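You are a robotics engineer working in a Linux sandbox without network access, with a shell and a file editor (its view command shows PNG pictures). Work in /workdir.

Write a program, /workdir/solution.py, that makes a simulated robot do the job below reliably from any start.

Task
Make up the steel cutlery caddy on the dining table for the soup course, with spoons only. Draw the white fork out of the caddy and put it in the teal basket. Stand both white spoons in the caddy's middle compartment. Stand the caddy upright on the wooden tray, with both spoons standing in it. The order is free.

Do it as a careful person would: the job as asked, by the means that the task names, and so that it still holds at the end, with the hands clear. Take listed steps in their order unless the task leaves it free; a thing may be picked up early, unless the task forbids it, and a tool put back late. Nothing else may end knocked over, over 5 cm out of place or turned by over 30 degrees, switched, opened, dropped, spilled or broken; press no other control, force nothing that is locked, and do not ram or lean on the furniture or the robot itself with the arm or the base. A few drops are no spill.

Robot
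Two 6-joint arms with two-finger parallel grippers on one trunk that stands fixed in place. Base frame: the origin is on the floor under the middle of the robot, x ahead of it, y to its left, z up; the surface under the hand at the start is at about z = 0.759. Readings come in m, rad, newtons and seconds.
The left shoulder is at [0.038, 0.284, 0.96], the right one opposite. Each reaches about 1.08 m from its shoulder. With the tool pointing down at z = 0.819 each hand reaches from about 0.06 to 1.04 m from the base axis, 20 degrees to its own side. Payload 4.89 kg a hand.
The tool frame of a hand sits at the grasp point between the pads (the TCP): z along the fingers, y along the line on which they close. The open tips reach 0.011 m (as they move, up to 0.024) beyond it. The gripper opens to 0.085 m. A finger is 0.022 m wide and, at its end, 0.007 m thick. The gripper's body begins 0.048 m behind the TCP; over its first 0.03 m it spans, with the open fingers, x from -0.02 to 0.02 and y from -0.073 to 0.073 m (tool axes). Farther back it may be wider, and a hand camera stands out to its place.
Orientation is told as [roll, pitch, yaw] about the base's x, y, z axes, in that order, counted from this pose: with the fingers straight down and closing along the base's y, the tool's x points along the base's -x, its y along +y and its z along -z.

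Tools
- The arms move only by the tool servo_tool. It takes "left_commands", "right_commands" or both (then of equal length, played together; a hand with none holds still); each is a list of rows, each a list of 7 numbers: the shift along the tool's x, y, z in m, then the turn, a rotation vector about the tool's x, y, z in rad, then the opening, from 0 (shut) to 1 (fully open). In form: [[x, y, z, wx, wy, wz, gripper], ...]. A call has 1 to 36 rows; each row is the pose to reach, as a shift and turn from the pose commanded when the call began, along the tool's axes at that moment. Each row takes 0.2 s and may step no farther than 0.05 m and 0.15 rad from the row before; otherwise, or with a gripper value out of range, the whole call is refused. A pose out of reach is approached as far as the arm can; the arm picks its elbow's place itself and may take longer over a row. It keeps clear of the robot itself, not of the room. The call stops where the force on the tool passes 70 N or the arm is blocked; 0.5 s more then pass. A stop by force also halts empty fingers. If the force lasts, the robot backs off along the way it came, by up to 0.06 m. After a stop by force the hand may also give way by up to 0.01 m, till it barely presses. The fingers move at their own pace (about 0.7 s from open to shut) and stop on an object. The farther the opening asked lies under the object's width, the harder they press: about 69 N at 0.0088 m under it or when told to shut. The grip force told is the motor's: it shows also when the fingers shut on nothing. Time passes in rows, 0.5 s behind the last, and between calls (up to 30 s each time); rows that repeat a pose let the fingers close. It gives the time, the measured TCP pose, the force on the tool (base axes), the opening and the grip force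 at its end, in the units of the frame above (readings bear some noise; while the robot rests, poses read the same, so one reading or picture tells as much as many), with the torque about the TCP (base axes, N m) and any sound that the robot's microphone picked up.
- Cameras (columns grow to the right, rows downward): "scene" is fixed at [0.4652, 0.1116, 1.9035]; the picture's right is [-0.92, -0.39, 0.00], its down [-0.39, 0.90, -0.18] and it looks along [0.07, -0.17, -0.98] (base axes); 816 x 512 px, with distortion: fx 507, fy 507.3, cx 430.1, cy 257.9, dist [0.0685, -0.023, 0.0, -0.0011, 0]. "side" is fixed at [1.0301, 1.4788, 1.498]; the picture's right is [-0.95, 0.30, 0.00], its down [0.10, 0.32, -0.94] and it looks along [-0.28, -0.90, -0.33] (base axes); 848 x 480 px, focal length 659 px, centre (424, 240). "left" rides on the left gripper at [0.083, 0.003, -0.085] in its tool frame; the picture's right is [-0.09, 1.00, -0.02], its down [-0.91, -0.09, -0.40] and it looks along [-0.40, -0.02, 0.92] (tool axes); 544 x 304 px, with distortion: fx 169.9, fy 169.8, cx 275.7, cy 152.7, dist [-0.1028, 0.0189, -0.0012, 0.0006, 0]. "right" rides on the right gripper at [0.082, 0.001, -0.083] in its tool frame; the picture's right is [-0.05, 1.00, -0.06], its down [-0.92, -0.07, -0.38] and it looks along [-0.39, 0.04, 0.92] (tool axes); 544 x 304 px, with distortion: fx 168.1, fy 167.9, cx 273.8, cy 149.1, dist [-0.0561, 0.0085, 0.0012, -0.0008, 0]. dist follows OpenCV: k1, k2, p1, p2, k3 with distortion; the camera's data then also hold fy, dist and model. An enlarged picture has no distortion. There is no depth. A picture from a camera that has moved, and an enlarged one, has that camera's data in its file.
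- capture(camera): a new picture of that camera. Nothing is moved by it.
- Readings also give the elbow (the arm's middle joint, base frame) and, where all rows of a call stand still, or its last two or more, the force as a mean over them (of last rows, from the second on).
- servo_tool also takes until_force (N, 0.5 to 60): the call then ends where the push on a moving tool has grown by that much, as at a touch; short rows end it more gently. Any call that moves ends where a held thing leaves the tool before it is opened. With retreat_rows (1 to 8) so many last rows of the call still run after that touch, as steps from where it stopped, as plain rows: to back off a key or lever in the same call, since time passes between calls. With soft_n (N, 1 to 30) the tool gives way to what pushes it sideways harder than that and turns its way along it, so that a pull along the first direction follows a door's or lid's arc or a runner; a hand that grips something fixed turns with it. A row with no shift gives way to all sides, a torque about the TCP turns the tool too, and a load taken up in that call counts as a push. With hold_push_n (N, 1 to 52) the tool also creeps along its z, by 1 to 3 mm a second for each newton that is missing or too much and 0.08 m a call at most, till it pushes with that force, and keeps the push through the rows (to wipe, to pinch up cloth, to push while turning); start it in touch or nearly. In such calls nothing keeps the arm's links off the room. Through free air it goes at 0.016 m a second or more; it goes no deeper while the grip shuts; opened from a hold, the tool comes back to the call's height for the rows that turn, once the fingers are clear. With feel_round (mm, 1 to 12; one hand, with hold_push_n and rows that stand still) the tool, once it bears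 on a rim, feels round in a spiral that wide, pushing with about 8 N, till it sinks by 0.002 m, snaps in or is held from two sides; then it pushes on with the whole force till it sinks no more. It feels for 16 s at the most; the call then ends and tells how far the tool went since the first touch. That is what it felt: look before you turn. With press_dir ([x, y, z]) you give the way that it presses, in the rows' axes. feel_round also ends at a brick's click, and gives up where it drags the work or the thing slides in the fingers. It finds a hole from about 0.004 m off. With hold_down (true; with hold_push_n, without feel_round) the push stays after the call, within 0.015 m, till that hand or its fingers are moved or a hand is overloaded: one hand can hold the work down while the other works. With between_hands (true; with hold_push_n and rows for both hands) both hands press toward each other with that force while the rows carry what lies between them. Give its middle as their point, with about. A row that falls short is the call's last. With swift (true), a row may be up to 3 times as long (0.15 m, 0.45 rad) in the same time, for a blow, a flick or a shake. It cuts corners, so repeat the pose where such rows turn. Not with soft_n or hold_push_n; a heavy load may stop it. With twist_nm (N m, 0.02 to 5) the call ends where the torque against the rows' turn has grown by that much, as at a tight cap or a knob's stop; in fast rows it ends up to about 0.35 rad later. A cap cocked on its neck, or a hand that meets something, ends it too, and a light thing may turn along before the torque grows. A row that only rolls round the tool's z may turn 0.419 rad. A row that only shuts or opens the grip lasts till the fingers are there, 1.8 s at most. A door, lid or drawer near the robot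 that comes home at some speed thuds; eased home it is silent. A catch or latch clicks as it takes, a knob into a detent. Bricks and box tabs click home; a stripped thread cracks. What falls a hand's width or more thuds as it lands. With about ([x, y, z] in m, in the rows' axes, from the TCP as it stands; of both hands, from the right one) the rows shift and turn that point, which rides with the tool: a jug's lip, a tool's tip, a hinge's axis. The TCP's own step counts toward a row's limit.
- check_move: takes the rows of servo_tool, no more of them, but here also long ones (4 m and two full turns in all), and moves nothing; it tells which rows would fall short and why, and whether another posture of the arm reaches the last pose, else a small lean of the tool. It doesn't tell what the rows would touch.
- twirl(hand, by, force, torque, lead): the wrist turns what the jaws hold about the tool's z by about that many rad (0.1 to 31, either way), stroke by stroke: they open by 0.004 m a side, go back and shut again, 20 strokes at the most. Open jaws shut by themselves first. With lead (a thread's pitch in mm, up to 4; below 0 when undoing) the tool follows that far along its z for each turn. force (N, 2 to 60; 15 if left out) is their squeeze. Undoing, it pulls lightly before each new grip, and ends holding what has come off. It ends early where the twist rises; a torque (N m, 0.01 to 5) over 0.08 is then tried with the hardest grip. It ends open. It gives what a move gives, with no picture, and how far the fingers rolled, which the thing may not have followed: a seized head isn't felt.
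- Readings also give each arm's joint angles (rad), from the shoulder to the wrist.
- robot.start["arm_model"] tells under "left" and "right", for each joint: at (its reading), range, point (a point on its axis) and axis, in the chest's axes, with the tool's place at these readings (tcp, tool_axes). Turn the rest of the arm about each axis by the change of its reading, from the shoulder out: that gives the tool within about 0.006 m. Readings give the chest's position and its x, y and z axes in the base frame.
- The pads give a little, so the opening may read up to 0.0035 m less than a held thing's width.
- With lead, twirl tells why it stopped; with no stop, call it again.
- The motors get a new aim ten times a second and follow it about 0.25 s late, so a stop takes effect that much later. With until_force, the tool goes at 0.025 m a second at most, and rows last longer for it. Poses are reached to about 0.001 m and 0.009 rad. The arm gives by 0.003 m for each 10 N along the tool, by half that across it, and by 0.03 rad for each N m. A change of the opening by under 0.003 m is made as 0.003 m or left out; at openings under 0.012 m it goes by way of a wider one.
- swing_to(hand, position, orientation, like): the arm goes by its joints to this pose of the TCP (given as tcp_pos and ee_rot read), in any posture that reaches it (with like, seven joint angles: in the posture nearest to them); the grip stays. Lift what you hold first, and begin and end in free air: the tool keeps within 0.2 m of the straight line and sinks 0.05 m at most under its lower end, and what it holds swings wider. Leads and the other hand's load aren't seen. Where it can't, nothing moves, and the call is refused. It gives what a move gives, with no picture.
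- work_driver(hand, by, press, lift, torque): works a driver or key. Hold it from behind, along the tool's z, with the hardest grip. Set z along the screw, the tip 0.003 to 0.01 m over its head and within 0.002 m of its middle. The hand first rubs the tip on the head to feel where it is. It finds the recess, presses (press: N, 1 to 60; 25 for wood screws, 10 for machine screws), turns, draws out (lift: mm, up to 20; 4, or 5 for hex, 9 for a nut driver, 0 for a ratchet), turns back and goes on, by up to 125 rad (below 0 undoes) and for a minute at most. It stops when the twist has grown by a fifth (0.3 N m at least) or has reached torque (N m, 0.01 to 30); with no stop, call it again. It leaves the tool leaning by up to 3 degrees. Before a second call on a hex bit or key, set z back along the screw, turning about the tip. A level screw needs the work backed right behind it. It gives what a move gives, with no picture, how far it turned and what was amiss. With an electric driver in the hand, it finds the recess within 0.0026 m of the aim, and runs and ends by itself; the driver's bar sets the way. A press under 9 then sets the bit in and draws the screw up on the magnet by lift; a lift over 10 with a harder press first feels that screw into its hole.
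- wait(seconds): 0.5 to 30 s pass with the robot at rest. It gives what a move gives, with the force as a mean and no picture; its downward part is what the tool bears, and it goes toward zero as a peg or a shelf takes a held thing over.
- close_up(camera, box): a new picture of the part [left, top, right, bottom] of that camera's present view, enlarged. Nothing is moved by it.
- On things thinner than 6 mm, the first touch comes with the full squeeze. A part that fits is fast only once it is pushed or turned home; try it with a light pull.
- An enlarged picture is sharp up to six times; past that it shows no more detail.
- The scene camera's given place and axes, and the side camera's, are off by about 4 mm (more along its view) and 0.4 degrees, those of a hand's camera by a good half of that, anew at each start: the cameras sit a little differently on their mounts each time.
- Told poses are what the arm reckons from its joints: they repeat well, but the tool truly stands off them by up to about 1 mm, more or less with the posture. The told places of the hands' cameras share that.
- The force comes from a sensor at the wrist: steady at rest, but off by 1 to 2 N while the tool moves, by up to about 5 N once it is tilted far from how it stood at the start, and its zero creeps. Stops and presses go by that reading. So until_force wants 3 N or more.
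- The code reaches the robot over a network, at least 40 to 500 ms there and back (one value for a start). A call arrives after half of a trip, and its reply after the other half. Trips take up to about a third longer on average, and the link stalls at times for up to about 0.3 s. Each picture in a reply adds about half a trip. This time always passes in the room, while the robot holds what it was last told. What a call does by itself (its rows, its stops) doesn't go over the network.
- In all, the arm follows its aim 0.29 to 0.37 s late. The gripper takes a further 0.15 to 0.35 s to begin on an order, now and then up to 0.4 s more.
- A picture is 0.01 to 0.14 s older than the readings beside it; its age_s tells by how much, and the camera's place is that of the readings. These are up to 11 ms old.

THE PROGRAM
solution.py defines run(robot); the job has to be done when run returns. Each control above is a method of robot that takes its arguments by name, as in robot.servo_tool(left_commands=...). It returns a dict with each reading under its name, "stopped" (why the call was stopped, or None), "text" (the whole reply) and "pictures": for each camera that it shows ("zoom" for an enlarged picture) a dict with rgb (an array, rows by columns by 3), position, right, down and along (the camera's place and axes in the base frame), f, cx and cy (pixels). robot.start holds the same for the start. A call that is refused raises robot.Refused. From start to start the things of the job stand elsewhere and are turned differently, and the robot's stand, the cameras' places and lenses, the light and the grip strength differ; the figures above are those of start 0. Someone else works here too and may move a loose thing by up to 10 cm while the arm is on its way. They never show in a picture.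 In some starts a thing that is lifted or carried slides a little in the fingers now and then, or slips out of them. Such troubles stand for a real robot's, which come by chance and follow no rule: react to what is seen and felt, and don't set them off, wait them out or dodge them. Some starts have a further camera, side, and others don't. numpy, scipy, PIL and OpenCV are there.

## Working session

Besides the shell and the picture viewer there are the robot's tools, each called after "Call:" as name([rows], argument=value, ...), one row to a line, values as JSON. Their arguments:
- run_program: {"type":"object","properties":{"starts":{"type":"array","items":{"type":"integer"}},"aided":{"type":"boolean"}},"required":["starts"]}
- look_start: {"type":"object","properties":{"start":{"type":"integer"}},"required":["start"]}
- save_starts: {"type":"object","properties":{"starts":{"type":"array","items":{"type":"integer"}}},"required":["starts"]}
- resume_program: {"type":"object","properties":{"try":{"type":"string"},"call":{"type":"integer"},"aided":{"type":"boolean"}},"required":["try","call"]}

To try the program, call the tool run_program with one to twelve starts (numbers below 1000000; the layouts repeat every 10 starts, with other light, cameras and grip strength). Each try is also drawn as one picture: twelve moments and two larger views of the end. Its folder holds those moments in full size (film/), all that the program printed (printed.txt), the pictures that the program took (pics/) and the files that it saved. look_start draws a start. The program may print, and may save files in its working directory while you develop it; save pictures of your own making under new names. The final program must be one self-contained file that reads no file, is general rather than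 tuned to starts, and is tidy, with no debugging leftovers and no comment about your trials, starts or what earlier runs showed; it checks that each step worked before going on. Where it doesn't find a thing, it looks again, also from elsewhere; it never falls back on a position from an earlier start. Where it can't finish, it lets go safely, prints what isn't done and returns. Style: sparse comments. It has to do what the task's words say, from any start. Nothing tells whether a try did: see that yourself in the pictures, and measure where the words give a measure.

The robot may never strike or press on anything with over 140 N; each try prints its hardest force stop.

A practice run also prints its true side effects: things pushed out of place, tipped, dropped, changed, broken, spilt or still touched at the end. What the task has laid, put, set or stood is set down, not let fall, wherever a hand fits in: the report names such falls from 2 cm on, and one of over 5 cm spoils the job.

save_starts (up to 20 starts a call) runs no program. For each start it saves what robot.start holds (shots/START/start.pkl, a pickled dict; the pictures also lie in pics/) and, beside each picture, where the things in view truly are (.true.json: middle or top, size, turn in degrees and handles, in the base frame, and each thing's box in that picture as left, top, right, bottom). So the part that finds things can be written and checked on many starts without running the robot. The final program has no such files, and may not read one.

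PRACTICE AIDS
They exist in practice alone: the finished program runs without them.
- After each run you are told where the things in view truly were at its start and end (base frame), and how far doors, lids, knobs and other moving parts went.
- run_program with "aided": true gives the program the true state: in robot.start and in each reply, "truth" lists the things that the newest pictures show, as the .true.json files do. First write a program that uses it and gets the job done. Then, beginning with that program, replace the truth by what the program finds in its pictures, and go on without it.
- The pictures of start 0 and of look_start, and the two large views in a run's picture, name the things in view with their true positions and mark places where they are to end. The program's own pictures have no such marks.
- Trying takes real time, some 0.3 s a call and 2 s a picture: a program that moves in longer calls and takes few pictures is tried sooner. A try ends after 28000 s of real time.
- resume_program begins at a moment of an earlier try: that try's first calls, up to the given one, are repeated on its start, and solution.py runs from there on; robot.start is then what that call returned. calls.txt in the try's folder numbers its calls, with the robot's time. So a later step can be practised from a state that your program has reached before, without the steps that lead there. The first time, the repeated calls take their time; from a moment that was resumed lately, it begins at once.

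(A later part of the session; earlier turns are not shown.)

```bash
cd /workdir && cat src/head.py src/things.py src/view.py
```

```text
"""Make up the cutlery caddy: fork into the basket, spoons into the middle compartment, caddy onto the tray."""
import functools
import heapq
import itertools
from collections import Counter, namedtuple

import cv2
import numpy as np
from scipy.spatial.transform import Rotation

UP = np.array([0.0, 0.0, 1.0])
FINGERS_DOWN = np.diag([-1.0, 1.0, -1.0])
FULL_OPEN = 0.085
TABLE_HEIGHT = 0.76
rad = np.radians


class Setback(Exception):
    """A step did not work out; the table has to be looked over again."""


# ---------------------------------------------------------------- geometry

def unit(v):
    return v / (np.linalg.norm(v, axis=-1, keepdims=True) + 1e-12)


def turn(vector):
    return cv2.Rodrigues(np.asarray(vector, float))[0]


def turn_vector(matrix):
    return Rotation.from_matrix(matrix).as_rotvec()


def wrap(angle):
    return (angle + np.pi) % (2 * np.pi) - np.pi


def heading(angle):
    return np.array([np.cos(angle), np.sin(angle), 0.0])


def pose(position=(0, 0, 0), axes=np.eye(3)):
    out = np.eye(4)
    out[:3, :3], out[:3, 3] = axes, position
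    return out


def flat_pose(x, y, z, yaw):
    return pose((x, y, z), turn(UP * yaw))


def reared(degrees):
    return pose(axes=turn((0, -rad(degrees), 0)))


def yaw_of(frame):
    return np.arctan2(frame[1, 0], frame[0, 0])


def inverse(frame):
    return pose(-frame[:3, 3] @ frame[:3, :3], frame[:3, :3].T)


def apply(frame, points):
    return np.asarray(points) @ frame[:3, :3].T + frame[:3, 3]


def shifted(frame, shift):
    return pose(frame[:3, 3] + shift, frame[:3, :3])


def backed(tool, distance):
    return shifted(tool, -distance * tool[:3, 2])


def tool_axes(yaw, lean=(0, 0, 0)):
    return turn(UP * yaw) @ turn(lean) @ FINGERS_DOWN


def yaw_and_lean(axes):
    hinge = np.array([axes[1, 2], -axes[0, 2], 0.0])
    lean = unit(hinge) * np.arctan2(np.linalg.norm(hinge), -axes[2, 2])
    yaw = yaw_of(turn(-lean) @ axes @ FINGERS_DOWN)
    return yaw, lean @ turn(UP * yaw)


def chain(start, end, radius, count):
    """Balls (x, y, z, radius) along a line."""
    return np.column_stack([np.linspace(start, end, count), np.full(count, radius)])


def place_balls(frame, balls):
    return np.column_stack([apply(frame, balls[:, :3]), balls[:, 3]])


def lowest(balls):
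    return np.min(balls[:, 2] - balls[:, 3])


def gap(thing, balls):
    return np.min(thing.distance(balls[:, :3]) - balls[:, 3])


def beyond(*overhangs):
    """Signed distance to a block, from how far a point lies past each of its faces."""
    overhangs = np.array(overhangs)
    return np.linalg.norm(np.maximum(overhangs, 0), axis=0) + np.minimum(overhangs.max(axis=0), 0)


# ---------------------------------------------------------------- the things

def brightness(rgb):
    return rgb.mean(axis=-1)


def colour_balance(rgb, more, less):
    return 100 * (rgb[..., more] - rgb[..., less]) / (rgb[..., more] + rgb[..., less] + 12)


class Vessel:
    """An open box. Its frame lies at the middle of its foot, x along its length."""

    SIGNED, CONTRAST = True, 2.0

    def __init__(self, frame, size=None):
        self.frame = frame
        self.size = np.array(self.SIZE if size is None else size)

    def at(self, frame):
        return type(self)(frame, self.size)

    def middle(self):
        return self.frame[:3, 3]

    def upright(self):
        return self.frame[2, 2] > np.cos(rad(6))

    def outside(self, local):
        """How far points of its own frame lie outside its outline, seen from above."""
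        half = self.size / 2 - self.CORNER
        return beyond(np.abs(local[..., 0]) - half[0], np.abs(local[..., 1]) - half[1]) - self.CORNER

    def covers(self, points, margin=0.0):
        return self.outside(apply(inverse(self.frame), points)) < margin

    def rim_height(self, local):
        return np.full(len(local), self.size[2])

    def distance(self, points):
        local = apply(inverse(self.frame), points)
        outside = self.outside(local)
        return beyond(np.abs(outside + self.WALL / 2) - self.WALL / 2, local[:, 2] - self.rim_height(local))

    def rim(self, count=96, inset=0.0):
        """Points round the rim in its own frame, counter-clockwise."""
        half, radius = self.size / 2 - self.CORNER, self.CORNER - inset
        path = np.array([half * np.sign(heading(rad(quarter + 45))) + radius * heading(rad(quarter + step))
                         for quarter in range(0, 360, 90) for step in range(0, 91, 10)])
        points = resample(path, count)
        points[:, 2] = self.rim_height(points)
        return points

    def outline(self, eye):
        """Where its colour ends as seen from the eye: at the rim, or lower on the walls that face the eye."""
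        top, low = self.rim(), self.rim(inset=self.LIP)
        low[:, 2] = self.size[2] - self.SKIRT
        along = tangents(top * (1, 1, 0))
        outward = np.cross(along, UP)
        sight = apply(inverse(self.frame), eye) - top
        facing = np.sum(outward * sight, axis=1) / sight[:, 2] > self.LIP / self.SKIRT
        return np.where(facing[:, None], low, top), along

    def corners(self, margin=0.0, low=0.0, high=0.0):
        half = self.size / 2 + margin
        box = itertools.product((-half[0], half[0]), (-half[1], half[1]), (low, self.size[2] + high))
        return apply(self.frame, list(box))

    def strayed(self, other):
        return np.linalg.norm(self.corners() - self.at(other.frame).corners(), axis=1).max()


class Caddy(Vessel):
    NAME = "caddy"
    SIZE, CORNER, WALL, FLOOR, SKIRT, LIP = (0.184, 0.090, 0.125), 0.022, 0.0045, 0.009, 0.006, 0.0
    DIVIDER, DIVIDER_DROP = 0.0285, 0.012
    BERTH = 0.025

    @staticmethod
    def tint(rgb):
        grey = brightness(rgb)
        return -60 * np.sqrt(np.maximum(grey / np.percentile(grey, 92), 0.12))

    @staticmethod
    def mask(rgb):
        grey = brightness(rgb)
        return grey < 0.2 * np.percentile(grey[::4, ::4], 90)

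    def distance(self, points):
        local = apply(inverse(self.frame), points)
        divider = beyond(np.abs(np.abs(local[:, 0]) - self.DIVIDER) - 0.0015, np.abs(local[:, 1]) - self.size[1] / 2,
                         local[:, 2] - self.size[2] + self.DIVIDER_DROP)
        return np.minimum(super().distance(points), divider)

    def compartment(self, local):
        """-1 or 1 for the ends, 0 for the middle."""
        return np.sign(local[..., 0]) * (np.abs(local[..., 0]) > self.DIVIDER)

    def shows(self, local, eye):
        """Whether points of its own frame can be seen from the eye, past its walls and dividers."""
        sight = apply(inverse(self.frame), eye) - local
        sight = sight / sight[..., 2:]
        depth = self.size[2] - local[..., 2:]
        through_rim = (depth[..., 0] < 0) | (self.outside(local + sight * depth) < -self.WALL)
        over_dividers = local + sight * np.maximum(depth - self.DIVIDER_DROP, 0)
        return through_rim & (self.compartment(over_dividers) == self.compartment(local))

    def balls(self):
        ring = self.rim(48, 0.005)[:, :2]
        return np.array([[*p, z, 0.005] for z in np.linspace(0.005, self.size[2] - 0.005, 4) for p in ring])


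class Basket(Vessel):
    NAME = "basket"
    SIZE, CORNER, WALL, FLOOR, SKIRT, LIP = (0.208, 0.128, 0.115), 0.019, 0.0065, 0.004, 0.112, 0.004

    @staticmethod
    def tint(rgb):
        return np.clip(colour_balance(rgb, 1, 0), 0, 32)

    @staticmethod
    def mask(rgb):
        return (Basket.tint(rgb) > 14) & (rgb[..., 2] > 0.8 * rgb[..., 1]) & (rgb[..., 2] < 1.55 * rgb[..., 1])


class Tray(Vessel):
    NAME = "tray"
    SIZE, CORNER, WALL, FLOOR, SKIRT, LIP = (0.46, 0.305, 0.04), 0.002, 0.011, 0.009, 0.04, 0.0
    HANDLE = 0.018

    @staticmethod
    def tint(rgb):
        return np.clip(colour_balance(rgb, 0, 2), 0, 24)

    @staticmethod
    def mask(rgb):
        return Tray.tint(rgb) > 16

    def rim_height(self, local):
        at_end = np.abs(local[:, 0]) > self.size[0] / 2 - 0.05
        return self.size[2] + self.HANDLE * at_end * np.clip((self.size[1] / 2 - np.abs(local[:, 1])) / 0.07, 0, 1)


def resample(path, count):
    """Evenly spaced points on a closed path."""
    path = np.vstack([path, path[:1]])
    length = np.concatenate([[0], np.cumsum(np.linalg.norm(np.diff(path, axis=0), axis=1))])
    marks = np.linspace(0, length[-1], count, endpoint=False)
    return np.column_stack([np.interp(marks, length, column) for column in path.T])


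def tangents(path):
    return unit(np.roll(path, -1, axis=0) - np.roll(path, 1, axis=0))


class Piece:
    """A piece of cutlery. Its frame lies under the end of its handle, x towards its head, z out of its hollow side.

    EDGE is half of its outline and ARCH the height of that outline, both in mm from the handle's end.
    """

    SIGNED, CONTRAST = False, 0.3
    BERTH = 0.008
    tint = staticmethod(brightness)

    def __init__(self, frame, match=0.0):
        self.frame, self.match = frame, match

    def at(self, frame):
        return type(self)(frame, self.match)

    @classmethod
    def spine(cls, along):
        along = np.asarray(along)
        return np.stack([along, 0 * along, np.interp(along, *np.transpose(cls.ARCH) / 1000)], axis=-1)

    @classmethod
    def width(cls, along):
        edge = np.array(cls.EDGE) / 1000
        return 2 * np.interp(along, *edge[:edge[:, 0].argmax() + 1].T)

    @classmethod
    @functools.lru_cache(maxsize=None)
    def outline(cls, count=140):
        half = np.array(cls.EDGE) / 1000
        flat = resample(np.vstack([half, half[::-1] * (1, -1)]), count)
        points = cls.spine(flat[:, 0]) + np.outer(flat[:, 1], (0, 1, 0))
        return points, tangents(points)

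    @classmethod
    @functools.lru_cache(maxsize=None)
    def surface(cls):
        """Points spread over its neck and head, and the share of that area for which each stands."""
        along, across = np.repeat(np.linspace(0.08, cls.LENGTH - 0.003, 15), 4), np.tile((-0.4, -0.13, 0.13, 0.4), 15)
        width = cls.width(along)
        return cls.spine(along) + np.outer(across * width, (0, 1, 0)), width / width.sum()

    @classmethod
    @functools.lru_cache(maxsize=None)
    def balls(cls):
        keel = chain((cls.HEAD - 0.008, 0, 0.0015), (cls.HEAD + 0.008, 0, 0.0015), 0.0012, 4)
        return np.vstack([np.column_stack([cls.outline(70)[0], np.full(70, 0.0012)]), keel])

    @classmethod
    def face_down(cls):
        """Its frame when it lies hollow side down, in the frame that it has hollow side up."""
        axes = turn((0, cls.FACE_DOWN_SLOPE, 0)) @ np.diag([1.0, -1.0, -1.0])
        return pose((0, 0, 0.0012 - (cls.outline()[0] @ axes[2]).min()), axes)

    @classmethod
    def faces(cls):
        return np.eye(4), cls.face_down()

    def lying_face(self):
        return self.faces()[int(self.frame[2, 2] < 0)]

    def room_under(self, along):
        return apply(self.lying_face(), self.spine(along))[2]

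    def point(self, along):
        return apply(self.frame, self.spine(along))

    def middle(self):
        return self.point(self.LENGTH / 2)

    def points(self, count=40):
        return apply(self.frame, self.outline(count)[0])

    def strayed(self, other):
        return np.linalg.norm(self.points() - other.points(), axis=1).max()

    def distance(self, points):
        local = apply(inverse(self.frame), points)
        along = np.clip(local[:, 0], 0, self.LENGTH)
        off = np.abs(local - self.spine(along))
        return beyond(off[:, 0], off[:, 1] - self.width(along) / 2, off[:, 2] - 0.0015)


class Spoon(Piece):
    NAME = "spoon"
    LENGTH, HEAD, FACE_DOWN_SLOPE = 0.157, 0.130, -0.02
    EDGE = ((0, 0), (1.5, 3.5), (4, 5.4), (8, 6.3), (15, 6.4), (35, 6), (60, 5), (85, 3.9), (98, 4), (103, 4.7),
            (107, 7.5), (112, 12), (116, 14.3), (120, 15.8), (125, 16.8), (130, 17.1), (138, 16.2), (146, 13),
            (153, 7.8), (156, 3.5), (157, 0))
    ARCH = ((0, 1.2), (16, 2), (41, 4.8), (66, 7.9), (85, 9.6), (97, 9.7), (106, 9.1), (130, 10), (157, 11.1))


class Fork(Piece):
    NAME = "fork"
    LENGTH, HEAD, FACE_DOWN_SLOPE = 0.164, 0.130, -0.088
    EDGE = ((0, 0), (1.5, 3.8), (4, 5.7), (9, 6.6), (15, 6.7), (35, 6.2), (60, 5), (85, 3.7), (95, 3.7), (103, 4.6),
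            (108, 7.2), (114, 10.2), (121, 11.9), (130, 12.3), (140, 11.7), (152, 10.7), (164, 8.7), (150, 7.2),
            (128, 7.3), (128, 5.6), (150, 4.8), (164, 2.8), (150, 1.1), (128, 0.8))
    ARCH = ((0, 1.8), (30, 3.7), (60, 7.3), (85, 9.4), (97, 9.1), (105, 6.4), (118, 4), (128, 3.4), (140, 3.6),
            (153, 5.8), (164, 10.7))


def tip_reach(opening):
    """How far the finger tips stand out beyond the TCP."""
    return np.sqrt(0.057 ** 2 - (opening / 2 - 0.006) ** 2) - 0.033


@functools.lru_cache(maxsize=None)
def hand_balls(opening):
    """The gripper and its camera as balls in the tool frame."""
    half, tip = opening / 2, tip_reach(opening)
    knuckle = [np.interp(opening, (0, 0.035, 0.085), v) for v in ((0.056, 0.061, 0.063), (-0.064, -0.073, -0.088))]
    finger = [chain((x, half + 0.0035, tip - inset), (x, half + 0.0035, tip - 0.036), 0.0035, 8)
              for x, inset in ((0.0025, 0.0035), (0.0075, 0.004))]
    finger += [chain((0.01, half + 0.001, tip - 0.001), (0.01, half + 0.006, tip - 0.001), 0.001, 2),
               chain((0.004, half + 0.009, tip - 0.011), (0.004, half + 0.009, tip - 0.04), 0.0045, 6),
               chain((0.007, half + 0.009, tip - 0.041), (0.007, half + 0.026, tip - 0.051), 0.006, 5),
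               chain((0.01, half + 0.007, tip - 0.052), (0.014, 0.013, -0.077), 0.0065, 7),
               chain((0.009, half + 0.026, tip - 0.051), (0.009, *knuckle), 0.007, 13),
               chain((0, 0.01, -0.064), (0, 0.027, -0.083), 0.015, 3)]
    body = [[*(0.0275 * heading(a) - 0.112 * UP), 0.01] for a in np.arange(0, 6.2, 0.45)]
    return np.vstack([np.vstack(finger) * (x, y, 1, 1) for x in (1, -1) for y in (1, -1)] + [
        body, chain((0, 0, -0.14), (0, 0, -0.26), 0.041, 7), chain((-0.04, 0, -0.097), (-0.04, 0, -0.107), 0.023, 2),
        chain((0.045, 0, -0.118), (0.065, 0, -0.108), 0.009, 3), [[0.081, 0, -0.1, 0.022]]])


# ---------------------------------------------------------------- pictures

class View:
    """A picture without distortion, with the place of its camera."""

    DIRECTIONS = 16

    def __init__(self, rgb, eye, axes, focal, centre, clear=None):
        self.rgb, self.eye, self.axes, self.focal, self.centre = rgb, eye, axes, focal, np.asarray(centre, float)
        self.shape = np.array(rgb.shape[1::-1])
        self.clear = np.ones(rgb.shape[:2], np.uint8) if clear is None else clear
        self.maps = {}

    @classmethod
    def of(cls, picture):
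        axes = np.column_stack([picture[k] for k in ("right", "down", "along")])
        return cls(np.asarray(picture["rgb"], np.float32), np.array(picture["position"]), axes, picture["f"],
                   (picture["cx"] - 0.5, picture["cy"] - 0.5))

    def project(self, points):
        local = (points - self.eye) @ self.axes
        return self.centre + self.focal * local[..., :2] / np.maximum(local[..., 2:], 0.01)

    def holds(self, pixels):
        return np.all((pixels >= 1) & (pixels <= self.shape - 2), axis=-1) & (self.sample(self.clear, pixels) > 0)

    def sample(self, image, pixels):
        pixels = np.rint(np.clip(pixels, 0, self.shape - 1)).astype(int)
        return image[pixels[..., 1], pixels[..., 0]]

    def cover(self, balls):
        """Mark what these balls hide."""
        depths = (balls[:, :3] - self.eye) @ self.axes[:, 2]
        for (x, y), depth, radius in zip(self.project(balls[:, :3]), depths, balls[:, 3]):
            if depth > 2 * radius + 0.01:
                cv2.circle(self.clear, (int(x), int(y)), int((radius + 0.001) * self.focal / depth), 0, -1)

    def pixel_size(self, point):
        return abs((point - self.eye) @ self.axes[:, 2]) / self.focal

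    def colours(self, points):
        """The colours at a grid of points, and which of the points are in view."""
        pixels = self.project(points).astype(np.float32)
        return cv2.remap(self.rgb, pixels, None, cv2.INTER_LINEAR, borderMode=cv2.BORDER_REPLICATE), self.holds(pixels)

    def crop(self, points, margin):
        pixels, pad = self.project(points), margin / self.pixel_size(points.mean(axis=0))
        low = np.clip(pixels.min(axis=0) - pad, 0, self.shape - 16).astype(int)
        high = np.clip(pixels.max(axis=0) + pad, low + 16, self.shape).astype(int)
        box = np.s_[low[1]:high[1], low[0]:high[0]]
        return View(self.rgb[box], self.eye, self.axes, self.focal, self.centre - low, self.clear[box])

    def moved(self, motion):
        return View(self.rgb, apply(motion, self.eye), motion[:3, :3] @ self.axes, self.focal, self.centre, self.clear)

    def edge_distances(self, kind):
        """For each direction of falling tint, the distance in pixels to the nearest such edge."""
        if kind.tint not in self.maps:
            image = cv2.GaussianBlur(kind.tint(self.rgb).astype(np.float32), (0, 0), 1.0)
            dx, dy = (cv2.Sobel(image, cv2.CV_32F, i, 1 - i) / 8 for i in (1, 0))
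            level = max(3.6 * np.median(np.append(np.hypot(dx, dy)[self.clear > 0], 0)), kind.CONTRAST)
            edges = cv2.Canny((100 * dx).astype(np.int16), (100 * dy).astype(np.int16), 60 * level, 100 * level,
                              L2gradient=True)
            rows, columns = np.nonzero(edges)
            angle = np.arctan2(-dy[rows, columns], -dx[rows, columns])
            maps = []
            for k in range(self.DIRECTIONS if kind.SIGNED else self.DIRECTIONS // 2):
                agree = np.cos(angle - 2 * np.pi * k / self.DIRECTIONS)
                keep = (agree if kind.SIGNED else np.abs(agree)) > np.cos(2 * np.pi / self.DIRECTIONS)
                blank = np.ones(edges.shape, np.uint8)
                blank[rows[keep], columns[keep]] = 0
                maps.append(np.minimum(cv2.distanceTransform(blank, cv2.DIST_L2, 3), 500))
            self.maps[kind.tint] = np.array(maps)
        return self.maps[kind.tint]

    def edge_match(self, kind, points, along, slop):
        """How well each outline point lies on an edge (0..1), and how much outline it stands for in the picture."""
        pixels = self.project(points)
        step = self.project(points + 0.001 * along) - pixels
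        maps = self.edge_distances(kind)
        direction = np.rint(np.arctan2(step[..., 0], -step[..., 1]) * self.DIRECTIONS / (2 * np.pi)).astype(int)
        seen = self.holds(pixels)
        pixels = np.clip(pixels, 0, self.shape - 2)
        column, row = np.moveaxis(pixels.astype(int), -1, 0)
        right, down = np.moveaxis(pixels % 1, -1, 0)
        flat, at = maps.ravel(), (direction % len(maps) * self.shape[1] + row) * self.shape[0] + column
        upper, lower = (flat[i] * (1 - right) + flat[i + 1] * right for i in (at, at + self.shape[0]))
        size = self.pixel_size(points.reshape(-1, 3)[0])
        match = 1 / (1 + ((upper * (1 - down) + lower * down) / max(slop / size, 1.6)) ** 2)
        return match, seen * np.hypot(step[..., 0], step[..., 1]) * size / 0.001

    def visible(self, points):
        return 1.0

    def whiteness(self, kind, frames):
        return 0.0


class Peek(View):
    """A view into the caddy, in the caddy's own frame, where cutlery shows white on black."""

    def __init__(self, view, caddy):
        view = view.crop(caddy.corners(low=0.1, high=0.04), 0.015).moved(inverse(caddy.frame))
        super().__init__(view.rgb, view.eye, view.axes, view.focal, view.centre, view.clear)
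        self.caddy = caddy.at(np.eye(4))
        self.step = self.pixel_size(UP * caddy.size[2])
        grey = cv2.GaussianBlur(brightness(self.rgb), (0, 0), 1.0)
        grey /= np.percentile(grey, 97)
        inside = self.filled(caddy.rim(inset=0.003)) * self.clear
        white = cv2.morphologyEx(inside * (grey > 0.36), cv2.MORPH_OPEN, self.brush(0.0045))
        self.content = white.astype(float) - inside * (grey < 0.2)
        self.unclaimed = np.ones_like(inside)

    def crop(self, points, margin):
        return self

    def brush(self, width):
        return cv2.getStructuringElement(cv2.MORPH_ELLIPSE, (int(width / self.step) | 1,) * 2)

    def filled(self, outline):
        return cv2.fillPoly(np.zeros(self.shape[::-1], np.uint8), [np.rint(self.project(outline)).astype(np.int32)], 1)

    def claim(self, pieces):
        """Leave out of account what these pieces cover."""
        self.unclaimed[:] = 1
        for piece in pieces:
            self.unclaimed *= 1 - cv2.dilate(self.filled(piece.points(140)), self.brush(0.005))

    def unclaimed_white(self):
        return np.sum(self.unclaimed * (self.content > 0)) * self.step ** 2

    def visible(self, points):
        lit = np.clip(points[..., 2] / 0.1, 0.2, 1) ** 2
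        return lit * self.caddy.shows(points, self.eye) * self.sample(self.unclaimed, self.project(points))

    def whiteness(self, kind, frames):
        surface, area = kind.surface()
        points = spread_out(frames, surface, surface)[0]
        facing = np.abs(np.sum(unit(self.eye - points) * frames[:, None, :3, 2], axis=-1))
        return (self.sample(self.content, self.project(points)) * self.visible(points) * np.maximum(facing, 0.2)) @ area


class Cameras:
    def __init__(self, robot, arms):
        self.robot, self.arms = robot, {arm.name: arm for arm in arms}
        self.data = robot.start["pictures"]
        self.mounts, self.errors = {}, {}
        for name, picture in self.data.items():
            view = View.of(picture)
            self.mounts[name] = inverse(self.carrier(name)) @ pose(view.eye, view.axes)

    def carrier(self, name):
        return self.arms[name].tool if name in self.arms else np.eye(4)

    def pixels(self, name, points):
        data = self.data[name]
        local = apply(inverse(self.carrier(name) @ self.mounts[name]), points)
        ray = np.clip(local[:, :2] / np.maximum(local[:, 2:], 0.01), -1.7, 1.7)
        k1, k2 = data.get("dist", (0, 0))[:2]
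        square = np.minimum(np.sum(ray ** 2, axis=1, keepdims=True), (data["cx"] / data["f"]) ** 2 * 1.4)
        return (data["cx"], data["cy"]) + data["f"] * ray * (1 + k1 * square + k2 * square ** 2)

    def part(self, name, low, high):
        box = [int(v) for v in (*low, *high)]
        view = View.of(self.robot.close_up(camera=name, box=box)["pictures"]["zoom"])
        view.eye = view.eye + self.carrier(name)[:3, :3] @ self.errors.get(name, np.zeros(3))
        for arm in self.arms.values():
            view.cover(arm.balls(arm.tool, arm.width))
        return view

    def bounds(self, name, points, margin):
        points = np.asarray(points)
        pixels = self.pixels(name, np.vstack([points + s * margin for s in np.vstack([np.eye(3), -np.eye(3)])]))
        shape = np.array(self.data[name]["rgb"].shape[1::-1])
        low, high = np.clip(pixels.min(axis=0), 0, shape), np.clip(pixels.max(axis=0), 0, shape)
        half = np.maximum(high - low, shape / 6) / 2
        middle = np.clip((low + high) / 2, half, shape - half)
        return middle - half, middle + half

    def close_up(self, name, points, margin=0.015):
        return self.part(name, *self.bounds(name, points, margin))

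    def calibrate(self, arm):
        """Correct the place of a hand's camera by its own open fingers."""
        if arm.name not in self.errors and arm.width > FULL_OPEN - 0.001:
            pads = apply(arm.tool, list(itertools.product((-0.011, 0.011), (-0.055, 0.055), (-0.015, 0.012))))
            view = self.close_up(arm.name, pads, 0.005)
            view.clear[:] = 1
            error, share = camera_error(view, arm.tool)
            DBG("calibrate", arm.name, error, share)
            if share > 0.58:
                self.errors[arm.name] = error

    def panorama(self, name):
        """The whole view at twice the detail, joined from four enlarged quarters."""
        data = self.data[name]
        shape = np.array(data["rgb"].shape[1::-1])
        focal, centre = 2 * data["f"], 2 * np.array([data["cx"], data["cy"]])
        total, weight = np.zeros((*2 * shape[::-1], 3), np.float32), np.zeros(2 * shape[::-1], np.float32)
        for corner in itertools.product((0, 0.46), repeat=2):
            tile = self.part(name, shape * corner, shape * corner + 0.54 * shape)
            scale = focal / tile.focal
            warp = np.column_stack([scale * np.eye(2), centre - scale * tile.centre])
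            feather = np.outer(np.bartlett(tile.shape[1]), np.bartlett(tile.shape[0])).astype(np.float32)
            total += cv2.warpAffine(tile.rgb * feather[..., None], warp, tuple(2 * shape))
            weight += cv2.warpAffine(feather, warp, tuple(2 * shape))
        return View(total / (weight[..., None] + 1e-9), tile.eye, tile.axes, focal, centre, np.uint8(weight > 0))
```

```bash
cd /workdir && cat src/find.py
```

```text
# ---------------------------------------------------------------- finding things

def search(score, spread, slop, rounds=14, count=260, start=None):
    """Maximise score(guesses, slop) with a shrinking cloud of guesses while the tolerated slop narrows."""
    random = np.random.default_rng(0)
    spread = np.asarray(spread, float)
    best = np.zeros(len(spread)) if start is None else start
    mean, shape = best, np.diag(spread)
    for now in np.geomspace(slop, 0.0003, rounds):
        guesses = mean + random.standard_normal((count, len(shape))) @ shape
        guesses[0], guesses[1] = best, mean
        elite = guesses[np.argsort(-score(guesses, now))[:count // 9]]
        best, previous, mean = elite[0], mean, elite.mean(axis=0)
        shape = np.vstack([1.15 * (elite - (mean + previous) / 2) / np.sqrt(len(elite)), 0.015 * np.diag(spread)])
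    return best


def varied(frame, guesses, pivot):
    """The frame shifted by guesses[:, :3] and turned by guesses[:, 3:6] about a pivot, all in its own axes."""
    steps = np.tile(np.eye(4), (len(guesses), 1, 1))
    steps[:, :3, :3] = Rotation.from_rotvec(guesses[:, 3:6]).as_matrix()
    steps[:, :3, 3] = guesses[:, :3] + pivot - steps[:, :3, :3] @ pivot
    return frame @ steps


def spread_out(frames, points, along):
    axes = frames[:, :3, :3].transpose(0, 2, 1)
    return points @ axes + frames[:, None, :3, 3], along @ axes


def fit_vessel(vessel, views, shift=0.008, lift=0.0, spin=0.05, stretch=0.0, tilt=0.0):
    """Lay the vessel's outline on the edges of the views. Gives the vessel and the share of its outline found."""
    views = [view.crop(vessel.corners(), 0.03 + 3 * shift) for view in views]
    outlines = [vessel.outline(view.eye) for view in views]
    spread = np.array([shift, shift, lift, tilt, tilt, spin, stretch, stretch])

    def shares(guesses, slop):
        frames = varied(vessel.frame, guesses, vessel.size * UP)
        scale = np.column_stack([1 + guesses[:, 6:], np.ones(len(guesses))])[:, None]
        found = seen = 0
        for view, (points, along) in zip(views, outlines):
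            match, weight = view.edge_match(vessel, *spread_out(frames, points * scale, along), slop)
            found, seen = found + (match * (weight > 0)).mean(axis=1), seen + (weight > 0).mean(axis=1)
        return found / len(views), seen / len(views)

    def score(guesses, slop):
        found, seen = shares(guesses, slop)
        return found - 0.4 * seen - 0.002 * np.sum((guesses / (spread + 1e-9)) ** 2, axis=1)

    best = search(score, spread, shift)[None]
    found, seen = shares(best, 0.001)
    fitted = type(vessel)(varied(vessel.frame, best, vessel.size * UP)[0], vessel.size * (*1 + best[0, 6:], 1))
    return fitted, found[0] / max(seen[0], 0.4)


def fit_askew(vessel, views):
    """The best fit of a vessel that rests with one side on something."""
    top, fits = pose(vessel.size * UP), []
    for direction in rad(np.arange(0, 360, 60)):
        guess = vessel.at(vessel.frame @ top @ pose(0.015 * UP, turn(0.25 * heading(direction))) @ inverse(top))
        guess = fit_vessel(guess, views, 0.012, 0.012, 0.08, tilt=0.12)[0]
        fits.append(fit_vessel(guess, views, 0.003, 0.003, 0.02, tilt=0.04))
    return max(fits, key=lambda fit: fit[1])


def plan_view(view, height, step):
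    """The space in reach as seen straight from above: its points, their colours and which are in view."""
    x, y = np.meshgrid(np.arange(0.12, 1.4, step), np.arange(-0.75, 0.75, step))
    points = np.dstack([x, y, np.full(x.shape, height)])
    return (points, *view.colours(points))


def peaks(scores, count, apart):
    scores = scores.copy()
    for _ in range(count):
        row, column = np.unravel_index(scores.argmax(), scores.shape)
        yield row, column
        cv2.circle(scores, (int(column), int(row)), int(apart), float(scores.min()), -1)


def spot_vessel(vessel, view, level, stretch=0.0):
    """The likely places of the vessel in a whole view, by a patch of its colour and size and then by its outline."""
    step = 0.005
    points, colours, seen = plan_view(view, level + vessel.size[2] - vessel.SKIRT / 3, step)
    patch = np.where(seen, vessel.mask(colours), 0.3).astype(np.float32)
    span = np.arange(-1, 1.001, step / (0.6 * vessel.size[0] + 0.05)) * (0.6 * vessel.size[0] + 0.05)
    around = np.dstack([*np.meshgrid(span, span), np.zeros((len(span),) * 2)])
    yaws, scores = rad(np.arange(0, 180, 7.5)), []
    for yaw in yaws:
        outside = vessel.outside(around @ turn(UP * yaw))
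        inner, ring = outside < 0, (outside > 0.01) & (outside < 0.04)
        scores.append(cv2.filter2D(patch, -1, (inner / inner.sum() - ring / ring.sum()).astype(np.float32)))
    best, which = np.max(scores, axis=0), np.argmax(scores, axis=0)
    finds = []
    for at in peaks(best, 3, 0.1 / step):
        if best[at] > max(0.35, 0.7 * best.max()):
            guess = vessel.at(flat_pose(*points[at][:2], level, yaws[which[at]]))
            found, share = fit_vessel(guess, [view], 0.012, 0.0, 0.1, max(stretch, 0.01))
            finds.append((share * best[at], found if stretch else vessel.at(found.frame)))
    return [found for score, found in sorted(finds, key=lambda find: -find[0]) if score > 0.25]


def piece_evidence(kind, frames, views, slop, count=140):
    """For each frame: how much of the piece is found less how much is missed, and the share of its outline found."""
    points, along = spread_out(frames, *kind.outline(count))
    found = shown = white = 0
    for view in views:
        match, weight = view.edge_match(kind, points, along, slop)
        weight = weight * view.visible(points)
        found, shown = found + (match * weight).mean(axis=1), shown + weight.mean(axis=1)
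        white = white + view.whiteness(kind, frames)
    return (found - 0.35 * shown + 0.3 * white) / len(views), found / (shown + 0.02)


def fit_piece(piece, views, shift, spin, pivot=None):
    """Lay the piece's outline on the edges of the views; shift and spin tell how far off it may be, in its own axes."""
    views = [view.crop(piece.points(), 0.025 + 3 * max(shift)) for view in views]
    spread, pivot = np.array([*shift, *spin]), piece.spine(piece.HEAD if pivot is None else pivot)

    def score(guesses, slop):
        evidence = piece_evidence(piece, varied(piece.frame, guesses, pivot), views, slop)[0]
        return evidence - 0.003 * np.sum((guesses / (spread + 1e-9)) ** 2, axis=1)

    frames = varied(piece.frame, search(score, spread, max(0.003, 0.6 * max(shift)), count=400)[None], pivot)
    return type(piece)(frames[0], piece_evidence(piece, frames, views, 0.0007)[1][0])


def spot_lying(kind, view, level, count):
    """The likeliest places in a whole view where such a piece lies flat."""
    step = 0.0015
    points, colours, seen = plan_view(view, level + 0.007, step)
    maps = View(colours, UP, np.eye(3), 1, (0, 0), np.uint8(seen)).edge_distances(kind)[:, ::2, ::2]
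    maps = seen[::2, ::2] / (1 + (maps / 2.2) ** 2)
    maps = np.array([m - cv2.blur(m, (21, 21)) for m in maps])
    pad, (rows, columns) = 32, maps.shape[1:]
    maps = np.pad((100 * maps).astype(np.int16), ((0, 0), (pad, pad), (pad, pad)))
    outline, along = (part[::3] for part in kind.outline(150))
    best, yaws = np.zeros((rows, columns), np.int16), np.zeros((rows, columns))
    for yaw in rad(np.arange(0, 360, 4)):
        offsets = np.rint((outline - (kind.LENGTH / 2, 0, 0)) @ turn(-UP * yaw) / (2 * step)).astype(int) + pad
        normals = np.arctan2(along[:, 1], along[:, 0]) + yaw + np.pi / 2
        total = np.zeros_like(best)
        for (x, y, _), k in zip(offsets, np.rint(normals * len(maps) / np.pi).astype(int) % len(maps)):
            total += maps[k, y:y + rows, x:x + columns]
        yaws[total > best] = yaw
        best = np.maximum(best, total)
    return [kind(flat_pose(*points[2 * r, 2 * c, :2], level, yaws[r, c]) @ pose((-kind.LENGTH / 2, 0, 0)),
                 best[r, c] / 100 / len(outline)) for r, c in peaks(best, count, 0.02 / step)]


def fit_lying(kind, bed, views):
    """The best fit of such a piece lying about this flat frame, on either face. It takes two views to tell which."""
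    shift = (0.006, 0.006, 0.002 if len(views) > 1 else 0.0005)
    return max((fit_piece(kind(bed @ face), views, shift, (0.04, 0.01, 0.07), kind.LENGTH / 2) for face in kind.faces()),
               key=lambda piece: piece.match)


def fit_held(piece, view, pads):
    """The best fit of a held piece that may have swung round the pads."""
    pivot = apply(inverse(piece.frame), pads)[0]
    hinge = pose(piece.spine(pivot))
    swung = [piece.at(piece.frame @ hinge @ reared(angle) @ inverse(hinge)) for angle in (0, -15, 15, 30)]
    fits = [fit_piece(guess, [view], (0.001, 0.0006, 0.0005), (0.02, 0.07, 0.03), pivot) for guess in swung]
    return max(fits, key=lambda fit: fit.match - 1.6 * fit.strayed(piece))


def white_on_floor(basket, view):
    """The area of the basket's floor that is not teal."""
    step = 0.001
    x, y = np.meshgrid(*(np.arange(-half, half, step) for half in basket.size[:2] / 2 - 0.01))
    colours, seen = view.colours(apply(basket.frame, np.dstack([x, y, np.full(x.shape, 0.008)])))
    teal = basket.tint(cv2.blur(colours, (3, 3)))
    return np.sum(seen & (teal < 0.55 * np.median(teal))) * step ** 2 * (np.median(teal) > 14)


def standing_frames(guesses):
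    """Frames of a piece in the caddy, from its foot (x, y), its place at the rim's height (x, y) and its roll."""
    count = len(guesses)
    foot = np.column_stack([guesses[:, :2], np.full(count, Caddy.FLOOR)])
    axis = unit(np.column_stack([guesses[:, 2:4], np.full(count, Caddy.SIZE[2])]) - foot)
    across = unit(np.cross(np.column_stack([np.cos(guesses[:, 4]), np.sin(guesses[:, 4]), np.zeros(count)]), axis))
    frames = np.tile(np.eye(4), (count, 1, 1))
    frames[:, :3] = np.stack([axis, across, np.cross(axis, across), foot], axis=-1)
    return frames


def spot_standing(kind, compartment, peeks):
    """The best fit of such a piece standing head up in one compartment, and the evidence for it."""
    middle, half = np.array([0.059 * compartment, 0] * 2 + [0]), np.array([0.027, 0.04, 0.034, 0.05, np.pi])

    def score(guesses, slop, count=140):
        outside = np.maximum(np.abs(guesses - middle) - half, 0)[:, :4].sum(axis=1)
        return piece_evidence(kind, standing_frames(guesses), peeks, slop, count)[0] - 10 * outside

    guesses = middle + half * np.random.default_rng(0).uniform(-1, 1, (12000, 5))
    white = sum(peek.whiteness(kind, standing_frames(guesses)) for peek in peeks) / len(peeks)
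    if white.max() < 0.04:
        return 0.0, None
    guesses = guesses[np.argsort(-white)[:1500]]
    guesses, finds = guesses[np.argsort(-score(guesses, 0.003, 60))], []
    while len(finds) < 5 and len(guesses):
        finds.append(search(score, (0.012, 0.012, 0.004, 0.004, 0.3), 0.003, 12, 200, guesses[0]))
        apart = np.linalg.norm(guesses[:, 2:4] - guesses[0, 2:4], axis=1)
        guesses = guesses[(apart > 0.014) | (np.abs(wrap(guesses[:, 4] - guesses[0, 4])) > 1.0)]
    frames = standing_frames(np.array(finds))
    evidence, share = piece_evidence(kind, frames, peeks, 0.0007)
    return evidence.max(), kind(frames[evidence.argmax()], share[evidence.argmax()])


def in_place(piece):
    """Whether a piece, given in the caddy's frame, is a spoon standing in the middle compartment."""
    return isinstance(piece, Spoon) and abs(piece.point(0.06)[0]) < Caddy.DIVIDER


def caddy_contents(kinds, peeks):
    """Which of these pieces stand in the caddy, in its own frame: the fewest that account for the white in it."""
    kinds, pieces = list(kinds), []
    while kinds and max(peek.unclaimed_white() for peek in peeks) > 0.009 ** 2:
        finds = [spot_standing(kind, place, peeks) for kind in dict.fromkeys(kinds) for place in (-1, 0, 1)]
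        DBG("contents", [round(p.unclaimed_white() * 1e6) for p in peeks], ["%.2f" % f[0] for f in finds])
        finds = [(evidence + 0.06 * in_place(piece), piece) for evidence, piece in finds if evidence > 0.08]
        if not finds:
            break
        piece = max(finds, key=lambda find: find[0])[1]
        pieces.append(piece)
        kinds.remove(type(piece))
        for peek in peeks:
            peek.claim(pieces)
    return pieces


def camera_error(view, tool):
    """The shift, in tool axes, that puts a hand's camera where the open finger pads show it to be."""
    inner, outer, tip, root = FULL_OPEN / 2, FULL_OPEN / 2 + 0.0072, 0.0113, -0.0262
    lines = np.array([((-0.011, inner, root), (-0.011, inner, tip - 0.004)), ((-0.007, inner, tip), (0.007, inner, tip)),
                      ((0.011, outer, root), (0.011, outer, tip - 0.004)), ((0.011, inner, root), (0.011, outer, root)),
                      ((0.0098, inner, tip - 0.0012), (0.0098, outer, tip - 0.0012)),
                      ((-0.011, inner, root), (0.011, inner, root))])
    lines = np.vstack([lines, lines * (1, -1, 1)])
    points = np.vstack([np.linspace(*line, 12)[1:-1] for line in lines])
    along = np.repeat(unit(lines[:, 1] - lines[:, 0]), 10, axis=0) @ tool[:3, :3].T

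    def share(shifts, slop):
        return view.edge_match(Piece, apply(tool, points - shifts[:, None]), along, slop)[0].mean(axis=1)

    best = search(share, [0.003] * 3, 0.001, count=900)
    return best, share(best[None], 0.0)[0]
```

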